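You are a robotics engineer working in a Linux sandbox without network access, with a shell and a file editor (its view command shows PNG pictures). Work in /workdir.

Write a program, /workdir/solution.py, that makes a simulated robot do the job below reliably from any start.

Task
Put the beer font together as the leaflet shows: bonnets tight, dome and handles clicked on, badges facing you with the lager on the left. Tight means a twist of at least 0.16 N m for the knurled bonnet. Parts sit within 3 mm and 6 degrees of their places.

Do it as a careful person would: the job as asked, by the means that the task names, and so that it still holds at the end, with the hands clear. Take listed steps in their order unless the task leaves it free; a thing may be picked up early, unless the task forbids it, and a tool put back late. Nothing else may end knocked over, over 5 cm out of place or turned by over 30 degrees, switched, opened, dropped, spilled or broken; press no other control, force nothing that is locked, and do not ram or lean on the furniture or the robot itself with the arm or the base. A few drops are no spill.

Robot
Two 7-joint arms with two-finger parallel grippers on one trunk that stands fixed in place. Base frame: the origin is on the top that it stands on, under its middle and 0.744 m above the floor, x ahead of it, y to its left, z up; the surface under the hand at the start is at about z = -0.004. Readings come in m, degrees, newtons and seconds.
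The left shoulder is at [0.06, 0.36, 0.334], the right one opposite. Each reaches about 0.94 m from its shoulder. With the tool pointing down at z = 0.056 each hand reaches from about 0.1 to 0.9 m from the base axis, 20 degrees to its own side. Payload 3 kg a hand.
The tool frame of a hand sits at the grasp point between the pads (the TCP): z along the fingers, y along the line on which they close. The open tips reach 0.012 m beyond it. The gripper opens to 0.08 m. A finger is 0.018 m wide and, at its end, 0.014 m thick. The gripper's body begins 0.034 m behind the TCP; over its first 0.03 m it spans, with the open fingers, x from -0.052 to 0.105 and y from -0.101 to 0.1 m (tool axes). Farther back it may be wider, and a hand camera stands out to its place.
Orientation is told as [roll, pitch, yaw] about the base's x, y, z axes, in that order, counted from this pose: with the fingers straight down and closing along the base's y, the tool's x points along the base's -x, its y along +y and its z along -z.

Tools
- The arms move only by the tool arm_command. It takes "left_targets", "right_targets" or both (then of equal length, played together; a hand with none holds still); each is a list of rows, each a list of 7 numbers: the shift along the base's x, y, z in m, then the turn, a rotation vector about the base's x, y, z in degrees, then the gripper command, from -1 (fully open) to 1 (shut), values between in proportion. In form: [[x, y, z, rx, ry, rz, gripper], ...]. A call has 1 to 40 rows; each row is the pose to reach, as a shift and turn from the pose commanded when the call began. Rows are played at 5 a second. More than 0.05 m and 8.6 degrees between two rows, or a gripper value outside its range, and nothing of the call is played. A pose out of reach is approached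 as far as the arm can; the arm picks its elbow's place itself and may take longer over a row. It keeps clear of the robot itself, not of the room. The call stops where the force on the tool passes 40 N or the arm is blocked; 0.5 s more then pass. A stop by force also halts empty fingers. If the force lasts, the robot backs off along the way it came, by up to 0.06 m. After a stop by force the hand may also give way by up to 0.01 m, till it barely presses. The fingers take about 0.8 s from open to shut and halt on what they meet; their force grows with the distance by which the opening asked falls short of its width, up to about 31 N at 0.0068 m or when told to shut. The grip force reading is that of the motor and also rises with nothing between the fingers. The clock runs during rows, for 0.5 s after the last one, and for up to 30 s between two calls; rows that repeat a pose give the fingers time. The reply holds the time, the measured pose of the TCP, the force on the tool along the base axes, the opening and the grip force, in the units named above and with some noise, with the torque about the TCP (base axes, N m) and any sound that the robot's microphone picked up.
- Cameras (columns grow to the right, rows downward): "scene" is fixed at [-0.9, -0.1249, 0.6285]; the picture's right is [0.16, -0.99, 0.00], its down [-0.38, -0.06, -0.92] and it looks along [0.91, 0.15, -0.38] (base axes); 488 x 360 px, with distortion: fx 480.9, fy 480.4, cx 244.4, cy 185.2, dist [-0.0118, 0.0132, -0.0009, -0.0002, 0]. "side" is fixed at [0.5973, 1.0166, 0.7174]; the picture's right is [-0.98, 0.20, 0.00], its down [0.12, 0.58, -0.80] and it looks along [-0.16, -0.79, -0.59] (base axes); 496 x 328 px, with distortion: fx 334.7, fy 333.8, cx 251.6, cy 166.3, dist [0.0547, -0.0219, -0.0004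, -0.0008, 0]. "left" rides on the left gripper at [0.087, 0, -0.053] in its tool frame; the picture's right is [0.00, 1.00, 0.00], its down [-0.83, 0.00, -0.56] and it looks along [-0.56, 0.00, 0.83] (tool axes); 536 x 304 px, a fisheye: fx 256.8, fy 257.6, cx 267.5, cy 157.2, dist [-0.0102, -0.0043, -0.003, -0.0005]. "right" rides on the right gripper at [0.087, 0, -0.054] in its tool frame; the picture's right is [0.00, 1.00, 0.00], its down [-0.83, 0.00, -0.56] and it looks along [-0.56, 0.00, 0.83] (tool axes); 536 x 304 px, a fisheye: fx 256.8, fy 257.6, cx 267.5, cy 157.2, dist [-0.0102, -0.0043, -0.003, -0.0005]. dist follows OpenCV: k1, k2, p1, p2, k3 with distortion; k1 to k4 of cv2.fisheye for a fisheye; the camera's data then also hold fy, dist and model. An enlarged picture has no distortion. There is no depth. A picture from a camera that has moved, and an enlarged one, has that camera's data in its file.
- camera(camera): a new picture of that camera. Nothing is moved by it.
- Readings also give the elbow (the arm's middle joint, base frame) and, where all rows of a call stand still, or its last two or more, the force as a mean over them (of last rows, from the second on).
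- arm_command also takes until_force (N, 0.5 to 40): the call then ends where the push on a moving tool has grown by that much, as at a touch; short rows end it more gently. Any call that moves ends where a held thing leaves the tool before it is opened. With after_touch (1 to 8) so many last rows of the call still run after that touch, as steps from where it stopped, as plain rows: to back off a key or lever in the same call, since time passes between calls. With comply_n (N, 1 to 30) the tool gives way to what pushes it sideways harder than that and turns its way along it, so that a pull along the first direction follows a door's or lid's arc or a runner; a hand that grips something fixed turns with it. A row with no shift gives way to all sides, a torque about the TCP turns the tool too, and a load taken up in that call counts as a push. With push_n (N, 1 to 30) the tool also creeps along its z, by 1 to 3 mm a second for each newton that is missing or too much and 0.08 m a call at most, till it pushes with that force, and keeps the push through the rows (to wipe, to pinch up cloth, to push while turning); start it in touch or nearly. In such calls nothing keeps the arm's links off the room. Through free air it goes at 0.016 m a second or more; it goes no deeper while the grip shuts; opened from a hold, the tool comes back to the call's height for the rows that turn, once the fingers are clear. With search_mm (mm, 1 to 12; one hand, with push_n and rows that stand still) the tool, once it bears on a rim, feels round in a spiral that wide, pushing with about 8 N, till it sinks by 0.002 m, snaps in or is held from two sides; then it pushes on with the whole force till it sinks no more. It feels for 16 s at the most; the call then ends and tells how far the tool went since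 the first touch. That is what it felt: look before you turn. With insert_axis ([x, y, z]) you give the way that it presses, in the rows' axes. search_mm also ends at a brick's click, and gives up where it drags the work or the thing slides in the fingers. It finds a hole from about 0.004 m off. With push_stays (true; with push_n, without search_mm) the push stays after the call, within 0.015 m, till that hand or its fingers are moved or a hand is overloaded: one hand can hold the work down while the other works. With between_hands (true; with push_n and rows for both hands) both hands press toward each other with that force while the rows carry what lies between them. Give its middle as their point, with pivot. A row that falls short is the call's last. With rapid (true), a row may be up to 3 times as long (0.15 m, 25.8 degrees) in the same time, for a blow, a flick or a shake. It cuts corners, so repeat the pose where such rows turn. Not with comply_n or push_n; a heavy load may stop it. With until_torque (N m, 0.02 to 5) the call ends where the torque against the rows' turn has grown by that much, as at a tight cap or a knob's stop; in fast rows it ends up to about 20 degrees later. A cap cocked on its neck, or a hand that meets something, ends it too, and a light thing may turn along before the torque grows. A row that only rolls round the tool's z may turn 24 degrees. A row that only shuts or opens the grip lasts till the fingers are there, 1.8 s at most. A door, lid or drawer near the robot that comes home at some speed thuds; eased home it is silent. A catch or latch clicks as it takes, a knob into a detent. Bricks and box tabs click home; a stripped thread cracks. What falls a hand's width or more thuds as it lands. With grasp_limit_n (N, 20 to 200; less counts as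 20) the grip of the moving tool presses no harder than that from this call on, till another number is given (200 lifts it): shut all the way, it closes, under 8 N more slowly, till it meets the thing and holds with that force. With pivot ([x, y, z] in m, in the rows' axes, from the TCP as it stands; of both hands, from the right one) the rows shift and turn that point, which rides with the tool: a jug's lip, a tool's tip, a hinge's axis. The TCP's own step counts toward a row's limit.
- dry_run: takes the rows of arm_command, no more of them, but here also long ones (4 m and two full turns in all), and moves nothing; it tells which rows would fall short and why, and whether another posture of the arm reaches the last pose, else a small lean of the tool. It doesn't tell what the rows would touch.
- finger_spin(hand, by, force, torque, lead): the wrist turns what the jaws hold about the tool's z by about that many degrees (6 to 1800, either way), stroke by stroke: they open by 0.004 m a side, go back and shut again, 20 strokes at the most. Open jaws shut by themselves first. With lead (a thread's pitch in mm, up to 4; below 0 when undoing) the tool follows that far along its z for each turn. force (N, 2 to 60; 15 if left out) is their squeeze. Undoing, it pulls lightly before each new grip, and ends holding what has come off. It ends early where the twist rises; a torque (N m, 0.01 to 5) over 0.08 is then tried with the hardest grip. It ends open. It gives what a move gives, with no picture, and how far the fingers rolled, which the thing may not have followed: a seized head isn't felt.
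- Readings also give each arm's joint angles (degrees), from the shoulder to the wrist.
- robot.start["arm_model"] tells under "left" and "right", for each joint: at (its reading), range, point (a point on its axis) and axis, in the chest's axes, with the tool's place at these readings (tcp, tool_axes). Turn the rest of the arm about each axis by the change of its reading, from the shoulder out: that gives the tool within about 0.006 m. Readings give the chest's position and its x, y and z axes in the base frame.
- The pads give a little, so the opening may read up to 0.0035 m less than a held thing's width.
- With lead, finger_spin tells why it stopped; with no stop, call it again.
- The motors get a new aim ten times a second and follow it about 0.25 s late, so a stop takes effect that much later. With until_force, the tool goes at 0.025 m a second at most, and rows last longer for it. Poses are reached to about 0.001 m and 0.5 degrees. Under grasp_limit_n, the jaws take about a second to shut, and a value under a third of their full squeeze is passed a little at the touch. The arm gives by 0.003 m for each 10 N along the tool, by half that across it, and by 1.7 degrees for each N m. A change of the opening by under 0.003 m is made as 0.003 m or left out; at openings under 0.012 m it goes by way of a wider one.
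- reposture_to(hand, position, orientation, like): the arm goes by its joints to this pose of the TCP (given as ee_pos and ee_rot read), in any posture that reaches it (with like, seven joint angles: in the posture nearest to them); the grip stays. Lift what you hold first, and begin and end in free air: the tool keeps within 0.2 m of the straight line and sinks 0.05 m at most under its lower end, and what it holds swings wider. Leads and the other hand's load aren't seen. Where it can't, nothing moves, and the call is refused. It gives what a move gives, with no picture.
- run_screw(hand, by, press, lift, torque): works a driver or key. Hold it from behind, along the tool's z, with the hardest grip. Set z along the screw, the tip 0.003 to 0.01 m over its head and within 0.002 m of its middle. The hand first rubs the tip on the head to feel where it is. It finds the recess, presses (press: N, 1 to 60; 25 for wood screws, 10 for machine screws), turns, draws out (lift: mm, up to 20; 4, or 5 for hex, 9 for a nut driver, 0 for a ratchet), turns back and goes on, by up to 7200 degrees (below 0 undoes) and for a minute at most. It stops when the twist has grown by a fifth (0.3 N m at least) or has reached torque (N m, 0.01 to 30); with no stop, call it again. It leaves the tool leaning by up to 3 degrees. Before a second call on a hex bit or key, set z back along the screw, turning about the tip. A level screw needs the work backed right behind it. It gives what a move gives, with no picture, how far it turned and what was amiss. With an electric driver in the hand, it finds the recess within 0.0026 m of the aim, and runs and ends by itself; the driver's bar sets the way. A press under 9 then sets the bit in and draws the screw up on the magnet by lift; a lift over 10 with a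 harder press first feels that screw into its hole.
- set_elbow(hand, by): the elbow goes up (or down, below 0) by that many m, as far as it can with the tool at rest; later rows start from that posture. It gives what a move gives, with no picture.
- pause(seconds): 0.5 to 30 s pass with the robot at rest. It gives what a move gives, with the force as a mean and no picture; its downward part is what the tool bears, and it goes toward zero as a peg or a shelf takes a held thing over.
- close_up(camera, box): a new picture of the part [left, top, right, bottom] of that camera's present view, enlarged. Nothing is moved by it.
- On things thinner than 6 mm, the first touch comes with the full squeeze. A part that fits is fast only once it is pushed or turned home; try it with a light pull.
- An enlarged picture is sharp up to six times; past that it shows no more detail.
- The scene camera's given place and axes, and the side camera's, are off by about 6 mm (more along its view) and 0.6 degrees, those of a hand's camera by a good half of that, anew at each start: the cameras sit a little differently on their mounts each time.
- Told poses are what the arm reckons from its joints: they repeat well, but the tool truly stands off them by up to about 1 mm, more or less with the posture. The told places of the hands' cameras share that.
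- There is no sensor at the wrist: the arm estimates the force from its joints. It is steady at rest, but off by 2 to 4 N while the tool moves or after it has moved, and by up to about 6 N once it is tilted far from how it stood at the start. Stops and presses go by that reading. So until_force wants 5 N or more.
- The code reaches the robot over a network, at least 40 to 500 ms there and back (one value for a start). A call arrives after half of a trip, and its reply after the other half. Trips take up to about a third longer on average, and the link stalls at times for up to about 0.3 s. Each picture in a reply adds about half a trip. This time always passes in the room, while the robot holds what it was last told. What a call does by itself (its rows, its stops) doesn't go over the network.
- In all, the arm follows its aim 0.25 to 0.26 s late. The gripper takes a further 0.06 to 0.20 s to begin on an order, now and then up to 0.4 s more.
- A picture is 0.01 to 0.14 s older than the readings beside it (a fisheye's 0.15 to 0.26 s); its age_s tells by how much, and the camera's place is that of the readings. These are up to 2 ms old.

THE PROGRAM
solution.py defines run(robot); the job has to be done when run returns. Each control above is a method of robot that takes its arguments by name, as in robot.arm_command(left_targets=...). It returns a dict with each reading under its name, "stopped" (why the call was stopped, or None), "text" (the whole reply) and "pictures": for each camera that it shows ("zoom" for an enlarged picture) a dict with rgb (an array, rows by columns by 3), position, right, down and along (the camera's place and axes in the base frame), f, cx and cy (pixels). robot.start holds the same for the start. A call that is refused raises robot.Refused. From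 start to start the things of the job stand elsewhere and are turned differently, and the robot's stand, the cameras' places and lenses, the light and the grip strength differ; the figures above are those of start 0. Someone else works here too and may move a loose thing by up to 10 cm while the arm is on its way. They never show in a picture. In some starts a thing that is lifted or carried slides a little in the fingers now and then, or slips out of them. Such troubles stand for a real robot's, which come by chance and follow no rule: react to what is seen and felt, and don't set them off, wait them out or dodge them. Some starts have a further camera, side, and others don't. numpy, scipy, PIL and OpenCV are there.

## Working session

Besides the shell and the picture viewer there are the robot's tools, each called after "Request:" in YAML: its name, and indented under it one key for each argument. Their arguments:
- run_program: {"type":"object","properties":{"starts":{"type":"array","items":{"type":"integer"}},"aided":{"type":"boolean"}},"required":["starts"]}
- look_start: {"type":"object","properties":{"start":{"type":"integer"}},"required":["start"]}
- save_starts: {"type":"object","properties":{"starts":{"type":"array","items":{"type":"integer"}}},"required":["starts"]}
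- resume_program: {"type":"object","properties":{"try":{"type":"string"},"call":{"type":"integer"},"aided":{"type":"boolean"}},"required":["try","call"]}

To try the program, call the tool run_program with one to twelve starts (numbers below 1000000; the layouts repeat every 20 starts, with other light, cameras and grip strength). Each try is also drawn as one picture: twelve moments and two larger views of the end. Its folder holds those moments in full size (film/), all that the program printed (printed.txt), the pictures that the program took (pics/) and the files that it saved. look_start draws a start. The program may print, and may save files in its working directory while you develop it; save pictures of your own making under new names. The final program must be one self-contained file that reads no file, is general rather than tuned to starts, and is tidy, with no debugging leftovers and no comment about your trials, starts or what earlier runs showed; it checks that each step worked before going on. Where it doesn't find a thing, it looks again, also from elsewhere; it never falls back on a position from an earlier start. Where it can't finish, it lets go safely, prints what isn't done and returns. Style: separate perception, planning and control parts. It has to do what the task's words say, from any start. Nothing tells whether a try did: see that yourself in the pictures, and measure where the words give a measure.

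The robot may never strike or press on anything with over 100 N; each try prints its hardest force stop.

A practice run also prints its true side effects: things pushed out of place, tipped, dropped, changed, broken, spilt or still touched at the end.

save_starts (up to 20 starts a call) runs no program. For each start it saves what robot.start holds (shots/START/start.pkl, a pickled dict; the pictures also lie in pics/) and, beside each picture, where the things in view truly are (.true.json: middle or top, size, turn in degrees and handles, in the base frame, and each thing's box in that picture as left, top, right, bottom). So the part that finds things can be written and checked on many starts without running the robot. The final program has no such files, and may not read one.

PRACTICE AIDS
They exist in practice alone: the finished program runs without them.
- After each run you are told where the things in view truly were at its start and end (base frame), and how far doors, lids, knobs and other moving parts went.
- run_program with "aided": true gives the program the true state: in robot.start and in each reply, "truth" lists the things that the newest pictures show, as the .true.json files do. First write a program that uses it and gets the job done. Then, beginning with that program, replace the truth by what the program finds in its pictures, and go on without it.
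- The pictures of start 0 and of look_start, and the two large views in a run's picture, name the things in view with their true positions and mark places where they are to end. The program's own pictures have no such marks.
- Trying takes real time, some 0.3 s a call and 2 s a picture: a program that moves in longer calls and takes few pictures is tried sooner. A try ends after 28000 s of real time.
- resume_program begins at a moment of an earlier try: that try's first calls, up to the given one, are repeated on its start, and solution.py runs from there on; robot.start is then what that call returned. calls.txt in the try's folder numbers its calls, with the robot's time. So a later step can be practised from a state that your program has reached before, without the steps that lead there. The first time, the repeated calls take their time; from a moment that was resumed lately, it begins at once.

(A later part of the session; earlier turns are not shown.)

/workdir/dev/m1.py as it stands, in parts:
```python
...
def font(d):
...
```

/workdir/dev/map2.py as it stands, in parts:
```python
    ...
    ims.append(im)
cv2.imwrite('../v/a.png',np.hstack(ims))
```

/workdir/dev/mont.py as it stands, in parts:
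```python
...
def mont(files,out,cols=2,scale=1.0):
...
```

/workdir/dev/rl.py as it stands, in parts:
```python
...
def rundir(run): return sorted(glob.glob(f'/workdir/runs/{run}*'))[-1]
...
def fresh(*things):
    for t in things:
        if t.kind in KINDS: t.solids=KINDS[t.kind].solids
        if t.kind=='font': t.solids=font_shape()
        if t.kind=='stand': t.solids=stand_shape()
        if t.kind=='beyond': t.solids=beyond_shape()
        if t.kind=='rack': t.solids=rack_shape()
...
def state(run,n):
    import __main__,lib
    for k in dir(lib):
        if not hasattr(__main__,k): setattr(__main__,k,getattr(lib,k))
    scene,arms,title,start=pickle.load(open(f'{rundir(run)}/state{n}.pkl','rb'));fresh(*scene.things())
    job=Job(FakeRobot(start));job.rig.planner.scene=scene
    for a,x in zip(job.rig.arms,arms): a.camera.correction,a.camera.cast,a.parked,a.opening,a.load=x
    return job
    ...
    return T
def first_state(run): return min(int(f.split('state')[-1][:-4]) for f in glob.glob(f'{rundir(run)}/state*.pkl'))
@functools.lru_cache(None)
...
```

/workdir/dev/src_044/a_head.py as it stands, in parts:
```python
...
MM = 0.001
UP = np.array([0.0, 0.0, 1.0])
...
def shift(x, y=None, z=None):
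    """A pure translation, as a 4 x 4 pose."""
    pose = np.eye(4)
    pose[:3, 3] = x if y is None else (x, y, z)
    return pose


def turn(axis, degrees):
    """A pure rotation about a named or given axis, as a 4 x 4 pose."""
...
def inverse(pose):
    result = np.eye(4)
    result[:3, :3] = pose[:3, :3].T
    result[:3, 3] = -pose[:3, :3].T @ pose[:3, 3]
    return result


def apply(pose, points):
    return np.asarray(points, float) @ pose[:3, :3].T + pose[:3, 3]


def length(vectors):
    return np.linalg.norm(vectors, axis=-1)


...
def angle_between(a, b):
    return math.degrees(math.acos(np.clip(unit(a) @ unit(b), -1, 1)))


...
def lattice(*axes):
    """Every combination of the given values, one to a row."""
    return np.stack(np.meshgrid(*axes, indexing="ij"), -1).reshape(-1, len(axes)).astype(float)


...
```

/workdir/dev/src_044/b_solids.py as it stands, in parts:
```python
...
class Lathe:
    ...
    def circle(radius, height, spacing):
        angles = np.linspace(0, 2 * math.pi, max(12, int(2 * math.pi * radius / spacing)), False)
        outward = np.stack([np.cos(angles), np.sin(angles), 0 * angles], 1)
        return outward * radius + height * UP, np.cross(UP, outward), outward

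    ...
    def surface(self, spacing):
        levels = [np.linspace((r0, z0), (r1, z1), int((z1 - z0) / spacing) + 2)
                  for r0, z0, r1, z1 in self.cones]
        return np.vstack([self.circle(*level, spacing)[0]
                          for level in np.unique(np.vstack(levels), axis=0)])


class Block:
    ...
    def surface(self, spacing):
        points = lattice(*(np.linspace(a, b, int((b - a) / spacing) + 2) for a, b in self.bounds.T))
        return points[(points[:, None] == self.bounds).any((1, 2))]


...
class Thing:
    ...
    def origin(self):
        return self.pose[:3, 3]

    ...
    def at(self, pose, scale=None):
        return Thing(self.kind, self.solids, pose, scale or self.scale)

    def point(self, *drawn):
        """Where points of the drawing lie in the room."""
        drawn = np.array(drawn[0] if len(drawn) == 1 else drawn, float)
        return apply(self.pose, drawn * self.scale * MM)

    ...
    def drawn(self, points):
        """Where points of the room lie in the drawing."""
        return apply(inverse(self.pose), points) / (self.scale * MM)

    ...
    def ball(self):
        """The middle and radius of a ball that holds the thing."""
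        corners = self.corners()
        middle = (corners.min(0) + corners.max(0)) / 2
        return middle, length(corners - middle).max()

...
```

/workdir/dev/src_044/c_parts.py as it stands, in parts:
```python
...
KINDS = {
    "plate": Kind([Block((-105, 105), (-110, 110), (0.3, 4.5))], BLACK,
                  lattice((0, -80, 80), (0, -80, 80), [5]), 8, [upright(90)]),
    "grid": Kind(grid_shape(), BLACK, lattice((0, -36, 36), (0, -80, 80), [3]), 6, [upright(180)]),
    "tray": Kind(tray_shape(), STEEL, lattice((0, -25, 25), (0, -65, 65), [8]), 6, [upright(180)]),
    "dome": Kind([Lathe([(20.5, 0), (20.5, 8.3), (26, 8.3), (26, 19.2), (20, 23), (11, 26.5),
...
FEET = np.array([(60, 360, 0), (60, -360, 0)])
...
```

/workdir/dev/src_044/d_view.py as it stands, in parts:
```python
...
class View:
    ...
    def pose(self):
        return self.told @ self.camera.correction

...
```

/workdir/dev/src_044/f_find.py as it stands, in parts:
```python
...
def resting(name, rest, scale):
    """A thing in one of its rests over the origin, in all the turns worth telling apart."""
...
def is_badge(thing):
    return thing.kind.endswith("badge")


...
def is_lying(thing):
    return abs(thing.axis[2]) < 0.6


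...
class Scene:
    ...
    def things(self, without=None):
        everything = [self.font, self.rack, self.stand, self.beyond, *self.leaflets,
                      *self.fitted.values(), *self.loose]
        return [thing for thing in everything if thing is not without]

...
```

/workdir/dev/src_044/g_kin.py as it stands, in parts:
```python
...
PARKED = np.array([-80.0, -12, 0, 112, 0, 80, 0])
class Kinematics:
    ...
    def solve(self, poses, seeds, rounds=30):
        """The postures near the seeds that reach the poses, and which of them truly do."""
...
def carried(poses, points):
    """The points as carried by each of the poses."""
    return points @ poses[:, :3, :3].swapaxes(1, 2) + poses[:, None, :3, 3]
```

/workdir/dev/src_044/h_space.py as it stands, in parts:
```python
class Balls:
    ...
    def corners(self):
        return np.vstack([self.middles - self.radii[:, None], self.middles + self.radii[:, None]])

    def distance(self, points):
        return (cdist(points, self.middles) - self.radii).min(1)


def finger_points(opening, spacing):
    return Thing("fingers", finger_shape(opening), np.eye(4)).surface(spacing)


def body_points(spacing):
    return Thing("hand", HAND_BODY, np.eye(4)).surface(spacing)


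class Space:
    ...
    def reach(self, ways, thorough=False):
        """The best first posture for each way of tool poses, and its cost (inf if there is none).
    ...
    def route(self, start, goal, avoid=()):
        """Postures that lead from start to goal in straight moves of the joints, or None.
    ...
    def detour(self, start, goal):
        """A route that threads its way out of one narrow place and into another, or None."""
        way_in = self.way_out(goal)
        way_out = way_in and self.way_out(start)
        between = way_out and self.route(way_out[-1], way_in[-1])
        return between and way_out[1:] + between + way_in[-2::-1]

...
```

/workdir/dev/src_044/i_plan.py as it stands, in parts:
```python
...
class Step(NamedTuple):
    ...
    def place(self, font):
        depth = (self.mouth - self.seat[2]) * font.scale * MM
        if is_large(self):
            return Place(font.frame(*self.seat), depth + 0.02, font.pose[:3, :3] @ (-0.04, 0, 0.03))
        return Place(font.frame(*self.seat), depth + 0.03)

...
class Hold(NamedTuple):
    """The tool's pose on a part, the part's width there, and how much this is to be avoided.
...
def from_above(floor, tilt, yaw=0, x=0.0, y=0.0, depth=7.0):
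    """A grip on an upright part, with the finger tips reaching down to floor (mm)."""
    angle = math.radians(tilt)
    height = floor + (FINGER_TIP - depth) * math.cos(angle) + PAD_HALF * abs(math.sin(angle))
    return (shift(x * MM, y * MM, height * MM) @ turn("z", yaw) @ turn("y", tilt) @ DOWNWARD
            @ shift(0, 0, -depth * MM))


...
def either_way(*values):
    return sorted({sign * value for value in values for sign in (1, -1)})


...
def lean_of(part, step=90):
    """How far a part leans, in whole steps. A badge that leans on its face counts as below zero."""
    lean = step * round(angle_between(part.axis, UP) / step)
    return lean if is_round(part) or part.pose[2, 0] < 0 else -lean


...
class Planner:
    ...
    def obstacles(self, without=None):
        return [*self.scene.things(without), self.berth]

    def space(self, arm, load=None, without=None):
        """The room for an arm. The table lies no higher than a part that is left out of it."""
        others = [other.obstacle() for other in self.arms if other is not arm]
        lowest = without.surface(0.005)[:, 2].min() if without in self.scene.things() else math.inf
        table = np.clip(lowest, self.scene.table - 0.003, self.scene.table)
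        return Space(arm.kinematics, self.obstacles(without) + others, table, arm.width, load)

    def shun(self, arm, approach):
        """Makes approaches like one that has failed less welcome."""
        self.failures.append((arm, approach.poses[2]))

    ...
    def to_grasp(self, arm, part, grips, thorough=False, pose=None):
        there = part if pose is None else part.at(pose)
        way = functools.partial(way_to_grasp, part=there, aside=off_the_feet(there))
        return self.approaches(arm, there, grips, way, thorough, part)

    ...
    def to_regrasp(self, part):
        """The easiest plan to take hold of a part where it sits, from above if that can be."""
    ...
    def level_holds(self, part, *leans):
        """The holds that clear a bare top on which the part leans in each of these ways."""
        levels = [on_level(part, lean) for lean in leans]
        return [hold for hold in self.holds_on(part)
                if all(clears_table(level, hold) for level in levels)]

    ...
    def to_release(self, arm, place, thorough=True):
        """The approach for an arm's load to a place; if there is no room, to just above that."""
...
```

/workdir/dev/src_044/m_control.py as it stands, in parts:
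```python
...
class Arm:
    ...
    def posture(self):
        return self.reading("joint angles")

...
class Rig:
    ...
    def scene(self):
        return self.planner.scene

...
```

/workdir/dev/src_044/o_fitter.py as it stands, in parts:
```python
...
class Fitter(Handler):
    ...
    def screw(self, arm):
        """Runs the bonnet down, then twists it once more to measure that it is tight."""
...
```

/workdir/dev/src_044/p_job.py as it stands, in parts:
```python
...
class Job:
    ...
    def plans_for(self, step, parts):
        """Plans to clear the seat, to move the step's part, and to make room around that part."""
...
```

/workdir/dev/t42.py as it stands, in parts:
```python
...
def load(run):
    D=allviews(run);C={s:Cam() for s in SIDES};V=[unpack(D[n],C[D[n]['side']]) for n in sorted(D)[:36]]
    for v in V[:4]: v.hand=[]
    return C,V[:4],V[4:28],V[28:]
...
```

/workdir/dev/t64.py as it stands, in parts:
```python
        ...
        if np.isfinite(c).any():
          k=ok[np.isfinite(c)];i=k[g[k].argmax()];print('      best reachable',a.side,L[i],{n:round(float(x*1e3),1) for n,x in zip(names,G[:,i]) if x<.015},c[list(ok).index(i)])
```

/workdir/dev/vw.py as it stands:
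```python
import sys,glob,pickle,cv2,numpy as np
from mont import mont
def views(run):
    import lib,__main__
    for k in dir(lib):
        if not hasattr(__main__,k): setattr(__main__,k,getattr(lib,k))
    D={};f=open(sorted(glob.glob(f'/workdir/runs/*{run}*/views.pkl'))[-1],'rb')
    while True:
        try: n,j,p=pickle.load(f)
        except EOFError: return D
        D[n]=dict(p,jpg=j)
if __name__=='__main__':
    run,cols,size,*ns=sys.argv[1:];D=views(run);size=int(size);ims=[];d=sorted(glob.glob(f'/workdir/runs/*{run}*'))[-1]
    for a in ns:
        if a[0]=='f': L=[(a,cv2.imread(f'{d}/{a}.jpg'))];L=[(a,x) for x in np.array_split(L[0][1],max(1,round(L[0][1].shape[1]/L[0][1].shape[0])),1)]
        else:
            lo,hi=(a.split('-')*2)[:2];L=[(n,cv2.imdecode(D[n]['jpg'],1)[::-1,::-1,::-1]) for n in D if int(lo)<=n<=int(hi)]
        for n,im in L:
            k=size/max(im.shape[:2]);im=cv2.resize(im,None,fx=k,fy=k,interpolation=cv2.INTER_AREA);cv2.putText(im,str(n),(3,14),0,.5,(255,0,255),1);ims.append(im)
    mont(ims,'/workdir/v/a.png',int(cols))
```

View /workdir/v/a.png

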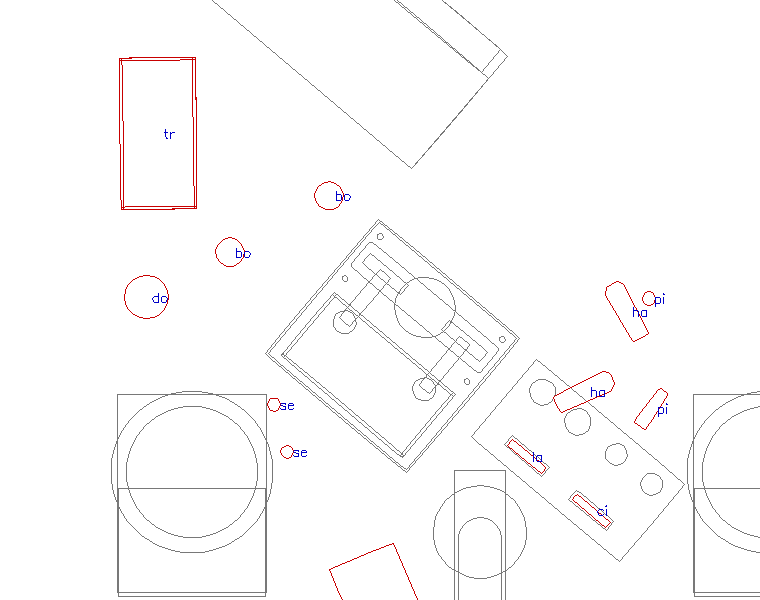

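View /workdir/runs/045_start7/pics/000_side.png

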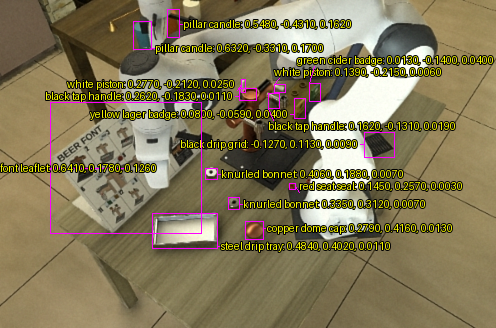

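```bash
cd /workdir/dev && cat > t71.py <<'EOF'
from rl import *
import sys,time
run='040_start67';job=state(run,first_state(run));P=job.rig.planner
for sc in (421,):
  P.scene,step=pickle.load(open(f'{rundir(run)}/scene{sc}.pkl','rb'));fresh(*P.scene.things())
  S=P.scene;print(S.table,S.font.scale)
  for part in [p for p in S.loose if p.kind=='seal']:
    print(sc,'seal',part.origin);s=part.scale
    L=lattice((0,10,-10,20,-20,30,-30,40,50,60),either_way(0,14,28))
    H=[Hold(from_above(3.5*s,t),(15.4*s+2*abs(o))*MM,0,shift(0,o*MM,0)) for t,o in L]
    for a in P.arms:
        t=time.time();A=P.to_grasp(a,part,H,True)
        print(a.side,[(l.tolist(),round(float(x.cost),1)) for l,x in zip(L,A) if x.cost<1e9],round(time.time()-t))
EOF
python3 t71.py
```

```text
-0.0009473432989796656 1.0495806174666964
421 seal [ 0.144  0.257 -0.002]
left [] 1
right [] 1
421 seal [ 0.085  0.241 -0.002]
left [] 1
right [] 1
```

```bash
cd /workdir/dev && cat ../src/g_kin.py | sed -n 1,60p; cat > t72.py <<'EOF'
from rl import *
import sys,time
run='040_start67';job=state(run,first_state(run));P=job.rig.planner
P.scene,step=pickle.load(open(f'{rundir(run)}/scene421.pkl','rb'));fresh(*P.scene.things())
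S=P.scene;B=body_points(.014)
for part in [p for p in S.loose if p.kind=='seal']:
    print('seal',part.origin)
    obs=[o for o in P.obstacles(part) if o.distance(part.origin[None])[0]<.25]
    for off in (0,14,28):
      L=lattice(range(0,360,5),range(-30,41,5),either_way(off));
      T=np.array([shift(part.origin)@turn('z',y)@shift(0,o*MM,0)@from_above(3.7,t,depth=7) for y,t,o in L])
      pts=carried(T,B);G=np.array([o.distance(pts.reshape(-1,3)).reshape(len(T),-1).min(1) for o in obs])
      pf=carried(T,finger_points(.024+2*off*MM,.005));F=np.array([o.distance(pf.reshape(-1,3)).reshape(len(T),-1).min(1) for o in obs])
      g=np.minimum(G.min(0),F.min(0)+.004);names=[o.kind for o in obs]
      ok=np.flatnonzero(g>-.002)
      cs=[P.space(a,without=part).reach(T[ok][:,None],True)[1] if len(ok) else [] for a in P.arms]
      print('  off',off,'n',(g>0).sum(),(g>.003).sum(),'reach',[int(np.isfinite(c).sum()) for c in cs])
      d=lambda i:({n:round(float(x*1e3),1) for n,x in zip(names,G[:,i]) if x<.015},{n:round(float(x*1e3),1) for n,x in zip(names,F[:,i]) if x<.015})
      for i in np.argsort(-g)[:3]: print('     ',L[i],*d(i))
      for a,c in zip(P.arms,cs):
        if np.isfinite(c).any():
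          k=ok[np.isfinite(c)];i=k[g[k].argmax()];print('      best reachable',a.side,L[i],*d(i),c[list(ok).index(i)])
EOF
python3 t72.py
```

```text
# ======================================================================================
# Planning
# ======================================================================================

# For each link: offset along x, offset along z and twist, and balls (x, y, z, radius) that hold it.
LINKS = [
    ((0, 0, 0), [(0, -75, 0, 57), (0, -30, 0, 60), (0, -25, -60, 58), (0, 0, -120, 60)]),
    ((0, 0, -90), [(0, 0, 30, 60), (0, 0, 75, 57), (0, -60, 25, 58), (0, -120, 0, 60),
                   (0, -170, 0, 58)]),
    ((0, 316, 90), [(0, 0, -100, 58), (20, 10, -55, 55), (82, 60, 0, 54), (82, 20, 0, 54)]),
    ((82.5, 0, 90), [(0, 0, 20, 54), (0, 0, 60, 54), (-82, 100, 0, 58), (-60, 55, 10, 55)]),
    ((-82.5, 384, -90), [(0, 0, -220, 58), (0, 35, -175, 50), (0, 70, -125, 36), (0, 85, -70, 36),
                         (0, 82, 0, 50), (0, 35, 0, 52)]),
    ((0, 0, 90), [(0, 0, 5, 52), (45, 5, 0, 52), (88, 35, 0, 50), (88, -10, 0, 50)]),
    ((88, 0, 90), [(0, 0, 70, 48)]),
]
JOINT_SIGNS = np.array([1, 1, 1, -1, 1, -1, 1])
JOINT_ZEROS = np.array([0, 0, 0, 0, 0, 180, 45])
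JOINT_LEVERS = np.array([0.6, 0.6, 0.5, 0.5, 0.3, 0.3, 0.15])
FLANGE_TO_TOOL = shift(0, 0, 0.207) @ turn("z", 135)
PARKED = np.array([-80.0, -12, 0, 112, 0, 80, 0])


class Kinematics:
    """Postures of one arm, many at a time. The left arm is the mirror image of the right one."""

    def __init__(self, side, start):
        model = start["arm_model"][side]
        self.limits = np.array(model["range"], float).T + [[3], [-3]]
        self.shoulder = np.add(start["chest position"], model["point"][0])
        self.mirror = np.diag([1.0, -SIDES[side], 1, 1])
        self.base = shift(self.shoulder) @ self.mirror
        self.offsets = [turn("x", twist) @ shift(x * MM, 0, z * MM) for (x, z, twist), _ in LINKS]
        self.link_balls = [np.array(balls) * MM for _, balls in LINKS]
        self.radii = np.concatenate(self.link_balls)[:, 3]
        self.ball_link = np.repeat(np.arange(7), [len(balls) for balls in self.link_balls])

    def frames(self, postures):
        """The pose of each link and, last, that of the tool."""
        angles = np.radians(np.atleast_2d(postures) * JOINT_SIGNS + JOINT_ZEROS)
        frames, spin = [self.base], np.tile(np.eye(4), (len(angles), 1, 1))
        for offset, angle in zip(self.offsets, angles.T):
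            spin[:, 0, 0] = spin[:, 1, 1] = np.cos(angle)
            spin[:, 1, 0], spin[:, 0, 1] = np.sin(angle), -np.sin(angle)
            frames.append(frames[-1] @ offset @ spin)
        return np.stack([*frames[1:], frames[-1] @ FLANGE_TO_TOOL @ self.mirror], 1)

    def tool(self, postures):
        return self.frames(postures)[:, -1]

    def balls(self, frames):
        return np.concatenate([carried(frames[:, link], balls[:, :3])
                               for link, balls in enumerate(self.link_balls)], 1)

    def apart(self, one, other):
        """How far any part of the arm above the shoulder is from itself in two postures."""
        balls = self.balls(self.frames([one, other]))[:, self.ball_link >= 2]
        return length(balls[0] - balls[1]).max()

seal [ 0.144  0.257 -0.002]
  off 0 n 1 0 reach [112, 159]
      [170. -30.   0.] {'font': 0.3, 'tray': 3.5, 'grid': 5.4, 'berth': 0.4} {'stand': 1.0, 'berth': 12.7}
      [345.  35.   0.] {'tray': 0.0, 'grid': 0.7, 'berth': 0.0} {'stand': 1.0}
      [345.  40.   0.] {'font': 10.0, 'tray': 0.0, 'grid': 0.9, 'berth': 0.0} {'stand': 1.0, 'tray': 12.0}
      best reachable left [170. -30.   0.] {'font': 0.3, 'tray': 3.5, 'grid': 5.4, 'berth': 0.4} {'stand': 1.0, 'berth': 12.7} 3.971319303090215
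      best reachable right [ 0. 15.  0.] {'stand': 0.0, 'tray': 13.9, 'grid': 8.7, 'berth': 0.0} {'stand': 1.0, 'berth': 1.4} 1.197688426464052
  off 14 n 2 0 reach [224, 317]
      [265.  40.  14.] {'font': 0.9, 'tray': 0.6, 'grid': 0.9, 'berth': 2.7} {'font': 0.0, 'stand': 7.9, 'tray': 0.0, 'grid': 0.0, 'berth': 13.8}
      [160. -30. -14.] {'font': 0.3, 'tray': 1.3, 'grid': 5.2, 'berth': 1.5} {'stand': 3.9, 'berth': 13.4}
      [355. -15. -14.] {'stand': 0.0, 'berth': 0.0} {'font': 3.4, 'stand': 1.0, 'berth': 0.0}
      best reachable left [  0.  10. -14.] {'stand': 0.0, 'grid': 1.8, 'berth': 0.0} {'font': 0.3, 'stand': 1.0, 'tray': 3.2, 'grid': 7.3, 'berth': 0.3} 2.104568918252922
      best reachable right [  0.  10. -14.] {'stand': 0.0, 'grid': 1.8, 'berth': 0.0} {'font': 0.3, 'stand': 1.0, 'tray': 3.2, 'grid': 7.3, 'berth': 0.3} 1.1343222331478842
  off 28 n 17 1 reach [361, 427]
      [155. -15.  28.] {'tray': 8.8, 'grid': 8.9, 'berth': 5.5} {'font': 11.9, 'stand': 1.3}
      [270.  30.  28.] {'font': 6.4, 'tray': 4.3, 'grid': 7.0, 'berth': 3.0} {'font': 0.0, 'stand': 8.3, 'tray': 4.6, 'grid': 8.4, 'berth': 13.5}
      [150. -15.  28.] {'tray': 14.0, 'grid': 8.9, 'berth': 2.9} {'stand': 2.1}
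      best reachable left [150. -15.  28.] {'tray': 14.0, 'grid': 8.9, 'berth': 2.9} {'stand': 2.1} 3.8017464295147656
      best reachable right [155. -15.  28.] {'tray': 8.8, 'grid': 8.9, 'berth': 5.5} {'font': 11.9, 'stand': 1.3} 1.1087130221593517
seal [ 0.085  0.241 -0.002]
  off 0 n 0 0 reach [59, 183]
      [  0. -30.   0.] {'stand': 0.0, 'berth': 0.0} {'stand': 1.0, 'berth': 0.0}
      [  0. -25.   0.] {'stand': 0.0, 'berth': 0.0} {'stand': 1.0, 'berth': 0.0}
      [  0. -20.   0.] {'stand': 0.0, 'berth': 0.0} {'stand': 1.0, 'berth': 0.0}
      best reachable left [ 0. 40.  0.] {'stand': 0.0, 'tray': 1.8, 'grid': 2.0, 'berth': 0.0} {'stand': 1.0, 'berth': 0.0} 3.7779140845426937
      best reachable right [ 0. 30.  0.] {'stand': 0.0, 'tray': 6.0, 'grid': 8.7, 'berth': 0.0} {'stand': 1.0, 'berth': 0.0} 1.565482998773398
  off 14 n 1 0 reach [108, 378]
      [ 75. -30. -14.] {'font': 1.4, 'stand': 5.1, 'tray': 6.2, 'grid': 8.7, 'berth': 2.7} {'stand': 13.7, 'seal': 13.2, 'berth': 10.3}
      [355. -15. -14.] {'stand': 0.0, 'berth': 0.0} {'stand': 1.0, 'berth': 0.0}
      [355. -15.  14.] {'stand': 0.0, 'berth': 0.0} {'stand': 0.0, 'berth': 0.0}
      best reachable left [  5.  30. -14.] {'stand': 0.0, 'tray': 5.9, 'grid': 8.7, 'berth': 0.0} {'stand': 1.0, 'berth': 0.0} 3.41872352328049
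      best reachable right [ 75. -30. -14.] {'font': 1.4, 'stand': 5.1, 'tray': 6.2, 'grid': 8.7, 'berth': 2.7} {'stand': 13.7, 'seal': 13.2, 'berth': 10.3} 2.796292573269352
  off 28 n 3 0 reach [195, 445]
      [ 95. -30.  28.] {'font': 2.1, 'tray': 2.4, 'grid': 5.9, 'berth': 1.7} {}
      [ 70. -30. -28.] {'font': 0.3, 'stand': 2.6, 'tray': 4.9, 'grid': 8.7, 'berth': 2.9} {'font': 0.0, 'stand': 12.5, 'tray': 0.0, 'grid': 0.0, 'berth': 7.7}
      [ 75. -25. -28.] {'font': 5.2, 'stand': 4.8, 'tray': 0.3, 'grid': 1.2, 'berth': 4.0} {'font': 0.0, 'stand': 12.8, 'tray': 0.0, 'grid': 1.3, 'berth': 8.9}
      best reachable left [  0.  25. -28.] {'stand': 0.0, 'tray': 8.8, 'grid': 11.6, 'berth': 0.0} {'stand': 1.0, 'tray': 14.3, 'berth': 0.0} 3.7663064229840497
      best reachable right [ 95. -30.  28.] {'font': 2.1, 'tray': 2.4, 'grid': 5.9, 'berth': 1.7} {} 3.0714796074861463
```

```bash
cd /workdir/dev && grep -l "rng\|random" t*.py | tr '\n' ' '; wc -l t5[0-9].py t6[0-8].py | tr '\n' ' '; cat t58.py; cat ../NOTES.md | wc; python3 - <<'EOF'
import glob,json
for s in (0,7,8):
    f=glob.glob(f'/workdir/shots/{900000+s}/*')+glob.glob(f'/workdir/shots/{900000+s}/*/*');print([x.split('/',4)[-1] for x in f]);break
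EOF
```

```text
t52.py    16 t50.py    16 t51.py    13 t52.py    13 t53.py    11 t54.py     6 t55.py    13 t56.py     6 t57.py    15 t58.py    23 t60.py     9 t61.py     8 t62.py    20 t63.py    21 t64.py     8 t65.py    18 t66.py    17 t67.py    10 t68.py   243 total from rl import *
import sys,time
run=sys.argv[1];job=state(run,first_state(run));P=job.rig.planner
P.scene,step=pickle.load(open(f'{rundir(run)}/scene{sys.argv[2]}.pkl','rb'));fresh(*P.scene.things())
for k in range(int(sys.argv[3])):
    plan=P.choose([p for p in P.scene.loose if p.kind==step.kind],step);a=plan.arm;A=plan.approach
    a.readings[a.side+'_width']=A.opening
    t=time.time();w=P.space(a).way_out(A.posture);t1=time.time()-t
    q=A.posture[None]
    for p in A.poses: q,_=a.kinematics.solve(p[None],q)
    a.readings[a.side+'_width']=plan.hold.width
    sp=P.space(a,plan.part.at(inverse(plan.hold.grip)),plan.part)
    t=time.time();w2=sp.way_out(q[0])
    print(a.side,round(plan.hold.cost,2),round(A.cost,2),A.posture.round(),'in',w and len(w),round(t1),'out',w2 and len(w2),round(time.time()-t),sp.all_gaps(q).T.round(3),flush=True)
    P.shun(a,A)
     10     189    1165
['start.pkl', 'pics', 'pics/000_scene.png', 'pics/000_left.json', 'pics/000_left.png', 'pics/000_side.true.json', 'pics/000_scene.json', 'pics/000_scene.true.json', 'pics/000_right.true.json', 'pics/000_right.png', 'pics/000_left.true.json', 'pics/000_side.json', 'pics/000_right.json', 'pics/000_side.png']
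```

```bash
cd /workdir/dev && cat > lay.py <<'EOF'
from rl import *
def layouts():
    out={}
    for d in sorted(glob.glob('/workdir/runs/0[3-9]*')):
        r=d.split('/')[-1]
        if r>='033' and glob.glob(d+'/state*.pkl') and 60<first_state(r)<140: out[int(r.split('start')[1])%20]=r
    return dict(sorted(out.items()))
def plot(S,k=420,size=(400,500),o=(250,290),mark=()):
    im=np.full((*size,3),255,np.uint8)
    px=lambda P:np.stack([o[0]-P[:,1]*k,o[1]-P[:,0]*k],1).astype(np.int32)
    for t in S.things():
        if t.kind=='beyond':continue
        for so in t.solids:
            if isinstance(so,Lines): continue
            cv2.polylines(im,[cv2.convexHull(px(t.point(apply(so.pose,so.surface(8)))))],True,(0,0,200) if t in S.loose else (120,120,120),1)
        if t in S.loose: cv2.putText(im,t.kind[:2],tuple(px(t.ball()[0][None])[0]+5),0,.35,(200,0,0),1)
    for m in mark: cv2.circle(im,tuple(px(np.array([m]))[0]),14,(0,160,0),2)
    return im
if __name__=='__main__':
    L=layouts();ims={k:np.full((300,420,3),255,np.uint8) for k in ('tray','grid','seal','bonnet','dome','piston','handle','feet')}
    for l,r in L.items():
        job=state(r,first_state(r));S=job.rig.scene;F=S.font;I=inverse(F.pose)
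        print(l,r,(F.origin*1e3).round(),round(math.degrees(math.atan2(F.pose[1,0],F.pose[0,0]))),round(F.scale,2),'rack',(apply(I,S.rack.origin)*1e3).round()[:2],'leaf',(apply(I,S.leaflets[0].origin)*1e3).round()[:2],'lying',[int(is_lying(t)) for t in S.loose if t.kind in('piston','handle')])
        px=lambda p:(int(210-p[1]*330),int(110-p[0]*330))
        for t in S.loose:
            if t.kind in ims: cv2.putText(ims[t.kind],str(l),px(apply(I,t.ball()[0])),0,.3,(0,0,200),1)
        for f in FEET: cv2.putText(ims['feet'],str(l),px(apply(I,f*MM)),0,.3,(0,0,200),1)
    for k,im in ims.items():
        cv2.putText(im,k,(5,15),0,.6,(0,0,0),1);cv2.rectangle(im,px((-.165,-.11)),px((.045,.11)),(0,0,0))
    mont(list(ims.values()),'../v/a.png',3)
EOF
python3 lay.py
```

```text
0 041_start80 [338. 101.  -4.] -49 1.01 rack [ -20. -270.] leaf [120. 360.] lying [0, 0, 1, 1]
1 040_start81 [392. -32.  -4.] 1 1.02 rack [ -21. -270.] leaf [100. 282.] lying [0, 0, 1, 1]
2 041_start82 [420. -17.  -7.] -7 1.07 rack [ -24. -270.] leaf [ 68. 364.] lying [0, 0, 1, 1]
3 042_start83 [424. 135.  -7.] -4 1.07 rack [ -24. -270.] leaf [109. 368.] lying [0, 0, 1, 1]
4 041_start84 [375.  31.  -9.] -6 0.93 rack [ -16. -270.] leaf [129. 303.] lying [0, 0, 1, 1]
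5 041_start85 [ 424. -111.   -7.] 6 1.0 rack [ -20. -270.] leaf [104. 337.] lying [1, 1, 1, 1]
6 042_start86 [341.  83.  -4.] -52 1.06 rack [ -24. -270.] leaf [124. 375.] lying [0, 0, 1, 1]
7 040_start67 [266.  69.  -1.] -40 1.05 rack [ -23. -270.] leaf [123. 326.] lying [0, 1, 1, 1]
8 043_start88 [419. -62.  -3.] 6 0.93 rack [ -16. -270.] leaf [120. 376.] lying [0, 0, 1, 1]
9 043_start89 [390. -22.  -6.] 4 0.94 rack [ -16. -270.] leaf [113. 377.] lying [0, 0, 1, 0]
10 043_start90 [419.  22.  -3.] 3 1.05 rack [ -23. -270.] leaf [112. 274.] lying [1, 0, 1, 1]
11 043_start91 [421.  94.  -6.] -6 0.98 rack [ -19. -270.] leaf [ 83. 287.] lying [0, 0, 1, 1]
12 043_start92 [378.   5.  -8.] -4 1.08 rack [ -25. -270.] leaf [ 94. 353.] lying [0, 0, 1, 1]
13 043_start93 [378. 179. -10.] 6 0.99 rack [ -19. -270.] leaf [119. 315.] lying [0, 0, 1, 1]
14 043_start94 [344.  90.  -2.] -5 0.96 rack [ -18. -270.] leaf [131. 345.] lying [0, 0, 1, 1]
15 043_start95 [411. -21.  -8.] 4 0.94 rack [ -16. -270.] leaf [119. 330.] lying [0, 0, 1, 1]
16 040_start76 [421.  87.  -2.] -5 0.94 rack [ -16. -270.] leaf [128. 354.] lying [0, 0, 1, 1]
17 040_start77 [ 382. -113.   -4.] 4 1.08 rack [ -25. -270.] leaf [117. 350.] lying [0, 0, 1, 1]
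18 041_start78 [417. -13. -10.] 1 0.99 rack [ -19. -270.] leaf [131. 332.] lying [0, 0, 1, 1]
19 042_start79 [426.  62. -10.] -5 1.03 rack [ -22. -270.] leaf [108. 349.] lying [0, 0, 1, 1]
```

View /workdir/v/a.png

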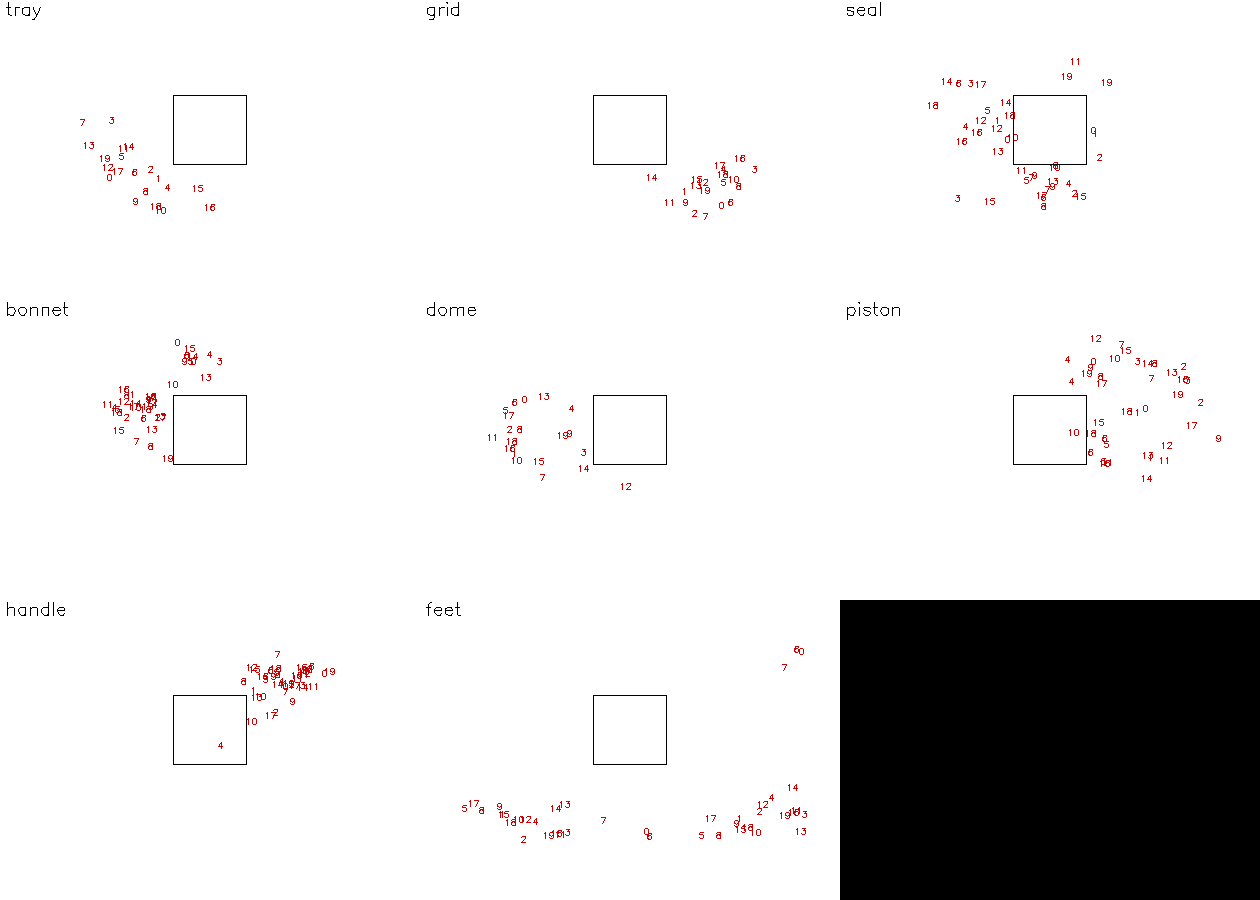

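```bash
cd /workdir/dev && cat > mc.py <<'EOF'
from lay import *
import sys,time
L=layouts();JOBS={l:state(r,first_state(r)) for l,r in L.items()};SC={l:j.rig.scene for l,j in JOBS.items()}
def yaw(p): return math.degrees(math.atan2(p[1,0],p[0,0]))
def synth(seed):
    R=np.random.default_rng(seed)
    while True:
        rot=seed%3==0;l=R.choice([0,6,7]) if rot else R.choice([k for k in L if k not in(0,6,7)]);B=SC[l];o=B.font.origin+[*R.normal(0,.015,2),0];y=yaw(B.font.pose)+R.normal(0,3)
        if rot and seed%12==0: o[1]*=-1;y*=-1
        o[2]=R.uniform(-.011,-.001)
        job=state(L[l],first_state(L[l]));S=job.rig.scene;F=shift(o)@turn('z',y);M=F@inverse(S.font.pose)
        for t in [S.font,S.rack,S.beyond,*S.leaflets,*S.loose]: t.pose=M@t.pose
        if min(S.stand.distance(t.surface(.01)).min() for t in (S.font,S.rack))>.005: break
    S.ground=[c for t in (S.font,S.rack,*S.leaflets) for c in t.corners()]+[(.1,.4,0),(.1,-.4,0)]
    S.loose=[t for t in S.loose if is_badge(t)]
    for kind in 'tray grid dome bonnet bonnet handle handle piston piston seal seal'.split():
        while True:
            O=SC[R.choice(list(L))];c=[t for t in O.loose if t.kind==kind];t=c[R.integers(len(c))]
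            p=apply(F@inverse(O.font.pose),t.ball()[0])+[*R.normal(0,.025,2),0];p[2]=S.table
            rest=KINDS[kind].rests[int(is_lying(t))];n=resting(kind,rest,S.font.scale)[0];n=n.at(shift(p)@turn('z',R.uniform(0,360))@n.pose)
            pts=n.surface(.005)
            if all(x.distance(pts).min()>(.001 if x is S.stand else .006) for x in S.things()) and all(n.distance(x.ball()[0][None])[0]>.01 and x.distance(p[None])[0]>.01 for x in S.loose): break
        S.loose.append(n);S.ground.append(n.origin)
    return job
def routed(P,arm,a,b,load=None,without=None):
    sp=P.space(arm,load,without);return bool(sp.route(a,b) or sp.detour(a,b))
def last(arm,A):
    q=A.posture[None]
    for p in A.poses: q,_=arm.kinematics.solve(p[None],q)
    return q[0]
def play(job,log):
    P=job.rig.planner;S=P.scene;bad=[]
    for step in job.steps:
        for n in range(7):
            parts=[p for p in S.loose if p.kind==step.kind]
            plan=next(filter(None,job.plans_for(step,parts)),None)
            if plan is None: break
            arm=plan.arm;place=plan.stopover or step.place(S.font);arm.readings[arm.side+'_width']=plan.approach.opening
            if plan.approach.cost>2 and not routed(P,arm,PARKED,plan.approach.posture): log.append(f'{step.title}:noway');P.shun(arm,plan.approach);continue
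            S.loose.remove(plan.part);arm.load=plan.part.at(inverse(plan.hold.grip));arm.readings[arm.side+'_width']=min(plan.hold.width,.06 if plan.part.kind!='seal' else .016)-.0015
            A=P.to_release(arm,place)
            ok=A.cost<math.inf and (max(A.cost,plan.approach.cost)<2 or routed(P,arm,last(arm,plan.approach),A.posture,arm.load))
            arm.load=None
            for a in P.arms: a.parked=a is not arm
            if not ok: log.append(f'{step.title}:nocarry');S.loose.append(plan.part);P.shun(arm,plan.approach);continue
            if plan.stopover or plan.approach.cost>6 or A.cost>6: log.append(f"{plan.part.kind}{'>' if plan.stopover else ''}({plan.hold.cost:.0f},{plan.approach.cost:.0f},{A.cost:.0f})")
            if plan.stopover is None: S.fitted[step]=plan.part.at(place.pose);break
            t=plan.part.at(place.pose)
            if 10<angle_between(t.axis,UP)<50: t=t.at(shift(*t.origin[:2],S.table))
            S.loose.append(t)
        if step not in S.fitted:
            t=[p for p in S.loose if p.kind==step.kind][0];bad.append((step.title,(t.ball()[0][:2]*1e3).round().tolist(),S.font.drawn(t.ball()[0])[:2].round().tolist()));S.loose.remove(t);S.fitted[step]=t.at(step.place(S.font).pose)
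        if step.kind=='bonnet':
            r=P.to_regrasp(S.fitted[step])
            if r.hold.cost>0 or r.approach.cost>5: log.append(f'screw({r.hold.cost:.0f},{r.approach.cost:.0f})')
    return bad
if __name__=='__main__':
    for seed in eval(sys.argv[1]):
        t=time.time();job=synth(seed);log=[];bad=play(job,log);F=job.rig.scene.font
        print(seed,round(yaw(F.pose)),'FAIL' if bad else 'ok',*bad,'|',*log,f'{time.time()-t:.0f}s',flush=True)
EOF
(python3 mc.py 'range(0,120,2)' > /tmp/mc0.txt 2>&1 &) ; (python3 mc.py 'range(1,120,2)' > /tmp/mc1.txt 2>&1 &) ; sleep 560; cat /tmp/mc[01].txt | cut -c1-250
```

```text
0 40 FAIL ('drip tray', [-143.0, -155.0], [-345.0, 192.0]) ('right seal', [103.0, -256.0], [-226.0, -32.0]) ('right bonnet', [64.0, 16.0], [-89.0, 191.0]) | grid>(0,0,0) grid(1,0,10) seal>(6,7,2) bonnet>(6,6,1) 185s
2 -4 ok | piston>(7,6,0) 75s
4 5 ok | tray>(0,0,0) 67s
6 -52 FAIL ('right piston', [65.0, -13.0], [-133.0, -259.0]) | grid>(0,0,0) 117s
8 2 ok | handle>(6,1,0) 102s
1 -10 ok | 56s
3 -50 FAIL ('right seal', [167.0, 338.0], [-312.0, 43.0]) | grid>(0,2,0) 100s
5 -4 ok | tray>(1,0,0) grid>(0,1,0) 97s
7 -8 ok | 39s
9 -50 ok | grid>(1,2,0) handle>(3,1,0) 120s
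11 -6 ok | tray>(1,0,0) 74s
```

```bash
sleep 575; cat /tmp/mc[01].txt | wc -l
```

```text
25
```

```bash
while pgrep -f mc.py >/dev/null && [ $(cat /tmp/mc[01].txt | wc -l) -lt 120 ]; do sleep 20; done; cat /tmp/mc[01].txt | wc -l
```

```text
Still running in the background as job /tmp/bash_jobs.1000/37a7ce39f8f9 (pid 17075).
```

```bash
sleep 500; cat /tmp/mc[01].txt | awk '{r=($2>20?"pos":($2<-20?"neg":"straight")); n[r]++; if($3=="FAIL")f[r]++} END{for(k in n)print k,f[k]+0"/"n[k]}'; cat /tmp/mc[01].txt | grep FAIL | sed -E 's/\.0//g; s/\|.*//; s/, /,/g' | tr -d "'" | sort -n
```

```text
neg 5/20
pos 3/6
straight 3/51
0 40 FAIL (drip tray,[-143,-155],[-345,192]) (right seal,[103,-256],[-226,-32]) (right bonnet,[64,16],[-89,191]) 
3 -50 FAIL (right seal,[167,338],[-312,43]) 
6 -52 FAIL (right piston,[65,-13],[-133,-259]) 
15 -38 FAIL (drip grid,[-118,33],[-258,-252]) (right seal,[54,241],[-249,5]) 
24 52 FAIL (right seal,[56,-44],[-152,229]) 
26 8 FAIL (right piston,[207,-252],[-140,-126]) 
33 -40 FAIL (drip tray,[481,385],[-25,361]) (drip grid,[-62,186],[-299,-116]) (right piston,[69,40],[-114,-143]) 
39 -43 FAIL (drip tray,[368,443],[-171,323]) 
60 53 FAIL (drip tray,[8,-180],[-247,217]) 
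62 2 FAIL (right seal,[77,37],[-303,31]) 
68 -6 FAIL (right seal,[167,396],[-300,269]) 
```

```bash
cd /workdir/dev && cat > mcv.py <<'EOF'
from mc import *
ims=[]
for s in map(int,sys.argv[1:]):
    im=plot(synth(s).rig.scene,380,(330,420),(210,240));cv2.putText(im,str(s),(5,15),0,.6,(0,0,0),1);ims.append(im)
mont(ims,'../v/a.png',3)
EOF
python3 mcv.py 15 26 33 39 60 62; cat /tmp/mc[01].txt | grep -E "^(15|26|33|39|60) " | sed -E 's/FAIL.*\|//' | cut -c1-300
```

```text
26 8  grid>(1,8,0) piston(1,6,0) 148s
60 53  grid(1,0,7) 83s
15 -38  tray>(1,1,0) tray(0,1,9) handle>(7,2,0) 179s
33 -40  bonnet>(0,1,0) seal>(0,2,0) lager badge>(2,1,0) dome>(6,6,1) handle>(2,0,0) 277s
39 -43  dome>(0,0,0) seal>(6,5,2) handle>(3,1,1) 167s
```

View /workdir/v/a.png

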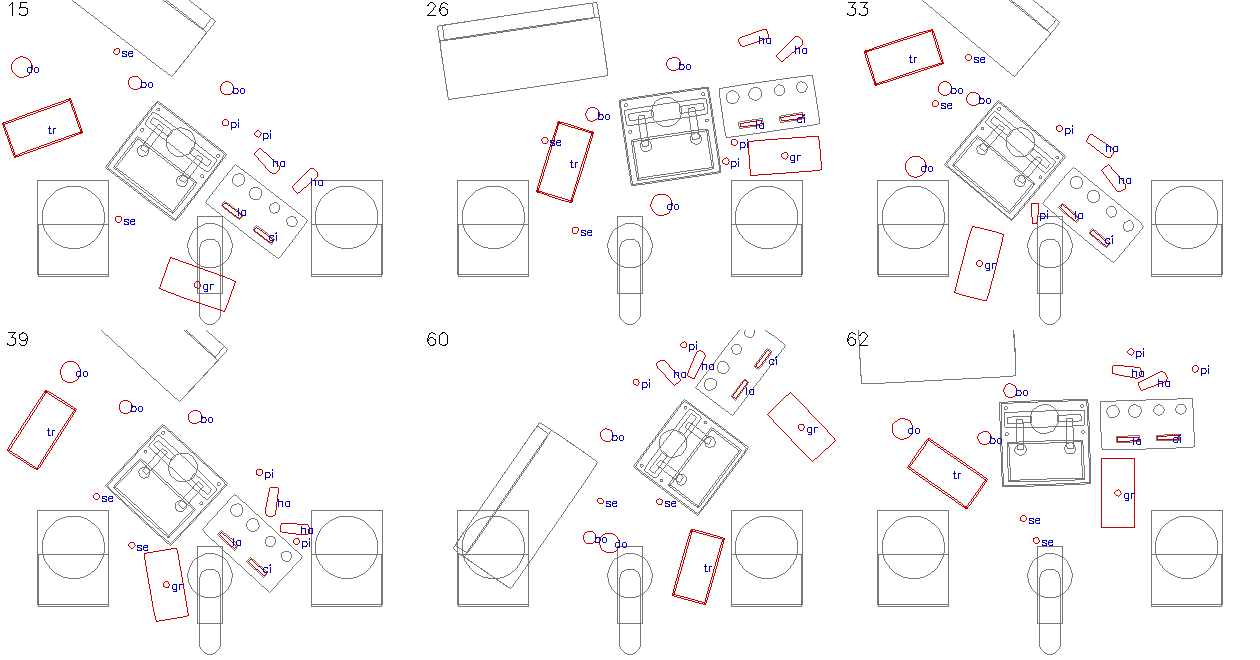

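```bash
cd /workdir/dev && pkill -f mc.py; cat /tmp/mc[01].txt > /tmp/mcA.txt; wc -l /tmp/mcA.txt; cat > t73.py <<'EOF'
from mc import *
import re
C=[(-1,'right seal',[144,257]),(-1,'right seal',[85,241])]
for l in open('/tmp/mcA.txt'):
    if abs(int(l.split()[1])+10)<50 and int(l.split()[1])<20:
        for t,p in re.findall(r"\('([a-z ]+)', (\[[^]]*\])",l):
            if 'drip' not in t: C.append((int(l.split()[0]),t,eval(p)))
def sweeps(P,part):
    H=P.level_holds(part,lean_of(part));out=[]
    if not is_lying(part):
        base=H[0];floor=(base.grip[2,3]/MM-12)
        H=H+[Hold(from_above(floor,t),base.width) for t in (-35,-25,-15,15,25,35,45,55)]
    for h in H:
        for o in (14,-14,28,-28):
            if h.width+2*abs(o)*MM<.077: out.append(Hold(h.grip,h.width+2*abs(o)*MM,h.cost,h.skew@h.grip@shift(0,o*MM,0)@inverse(h.grip)))
    return H,out
for seed,title,p in C[int(sys.argv[1])::2]:
    job=synth(seed) if seed>=0 else state(L[7],66);P=job.rig.planner;S=P.scene
    part=min(S.loose,key=lambda t:length(t.ball()[0][:2]*1e3-p));loose0=list(S.loose);res=[]
    for variant in ('late','late-bare','early','bare'):
        S.fitted={};S.loose=list(loose0)
        if 'late' in variant:
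            for st in job.steps:
                if st.title==title: break
                t=[x for x in S.loose if x.kind==st.kind and x is not part][0];S.loose.remove(t);S.fitted[st]=t.at(st.place(S.font).pose)
        if 'bare' in variant: S.loose=[part]
        r=[]
        for H in sweeps(P,part):
            c=[(x.cost,a.side[0],round(angle_between(h.grip[:3,2],-UP)*np.sign(h.grip[2,0]+1e-9)),round(length(h.skew[:3,3])*1e3)) for a in P.arms for h,x in zip(H,P.to_grasp(a,part,H,True))]
            b=min(c);r.append('-' if b[0]==math.inf else f'{b[0]:.0f}{b[1]}{b[2]}/{b[3]}')
        res.append(variant+':'+','.join(r))
    print(seed,part.kind,p,*res,flush=True)
EOF
python3 t73.py 0 > /tmp/a0 & python3 t73.py 1 > /tmp/a1; wait; cat /tmp/a0 /tmp/a1
```

```text
81 /tmp/mcA.txt
-1 seal [144, 257] late:-,- late-bare:-,- early:-,15r-25/28 bare:-,12r-25/28
6 piston [65.0, -13.0] late:12l35/0,11r35/14 late-bare:3l45/0,1l45/14 early:12l35/0,11r35/14 bare:3l45/0,1l45/14
62 seal [77.0, 37.0] late:-,2r35/14 late-bare:-,2r35/14 early:-,2r35/14 bare:-,2r35/14
3 seal [167.0, 338.0] late:-,- late-bare:-,- early:-,- bare:-,-
33 piston [69.0, 40.0] late:-,- late-bare:-,- early:-,- bare:-,-
-1 seal [85, 241] late:-,- late-bare:-,- early:-,12r-25/28 bare:-,12r-25/28
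26 piston [207.0, -252.0] late:11r55/0,5l0/28 late-bare:2r60/0,2r60/14 early:3r60/0,3r60/14 bare:2r60/0,2r60/14
68 seal [167.0, 396.0] late:-,- late-bare:-,- early:-,- bare:-,-
15 seal [54.0, 241.0] late:-,- late-bare:-,- early:-,- bare:-,-
83 seal [59.0, -15.0] late:-,- late-bare:-,- early:-,- bare:-,-
```

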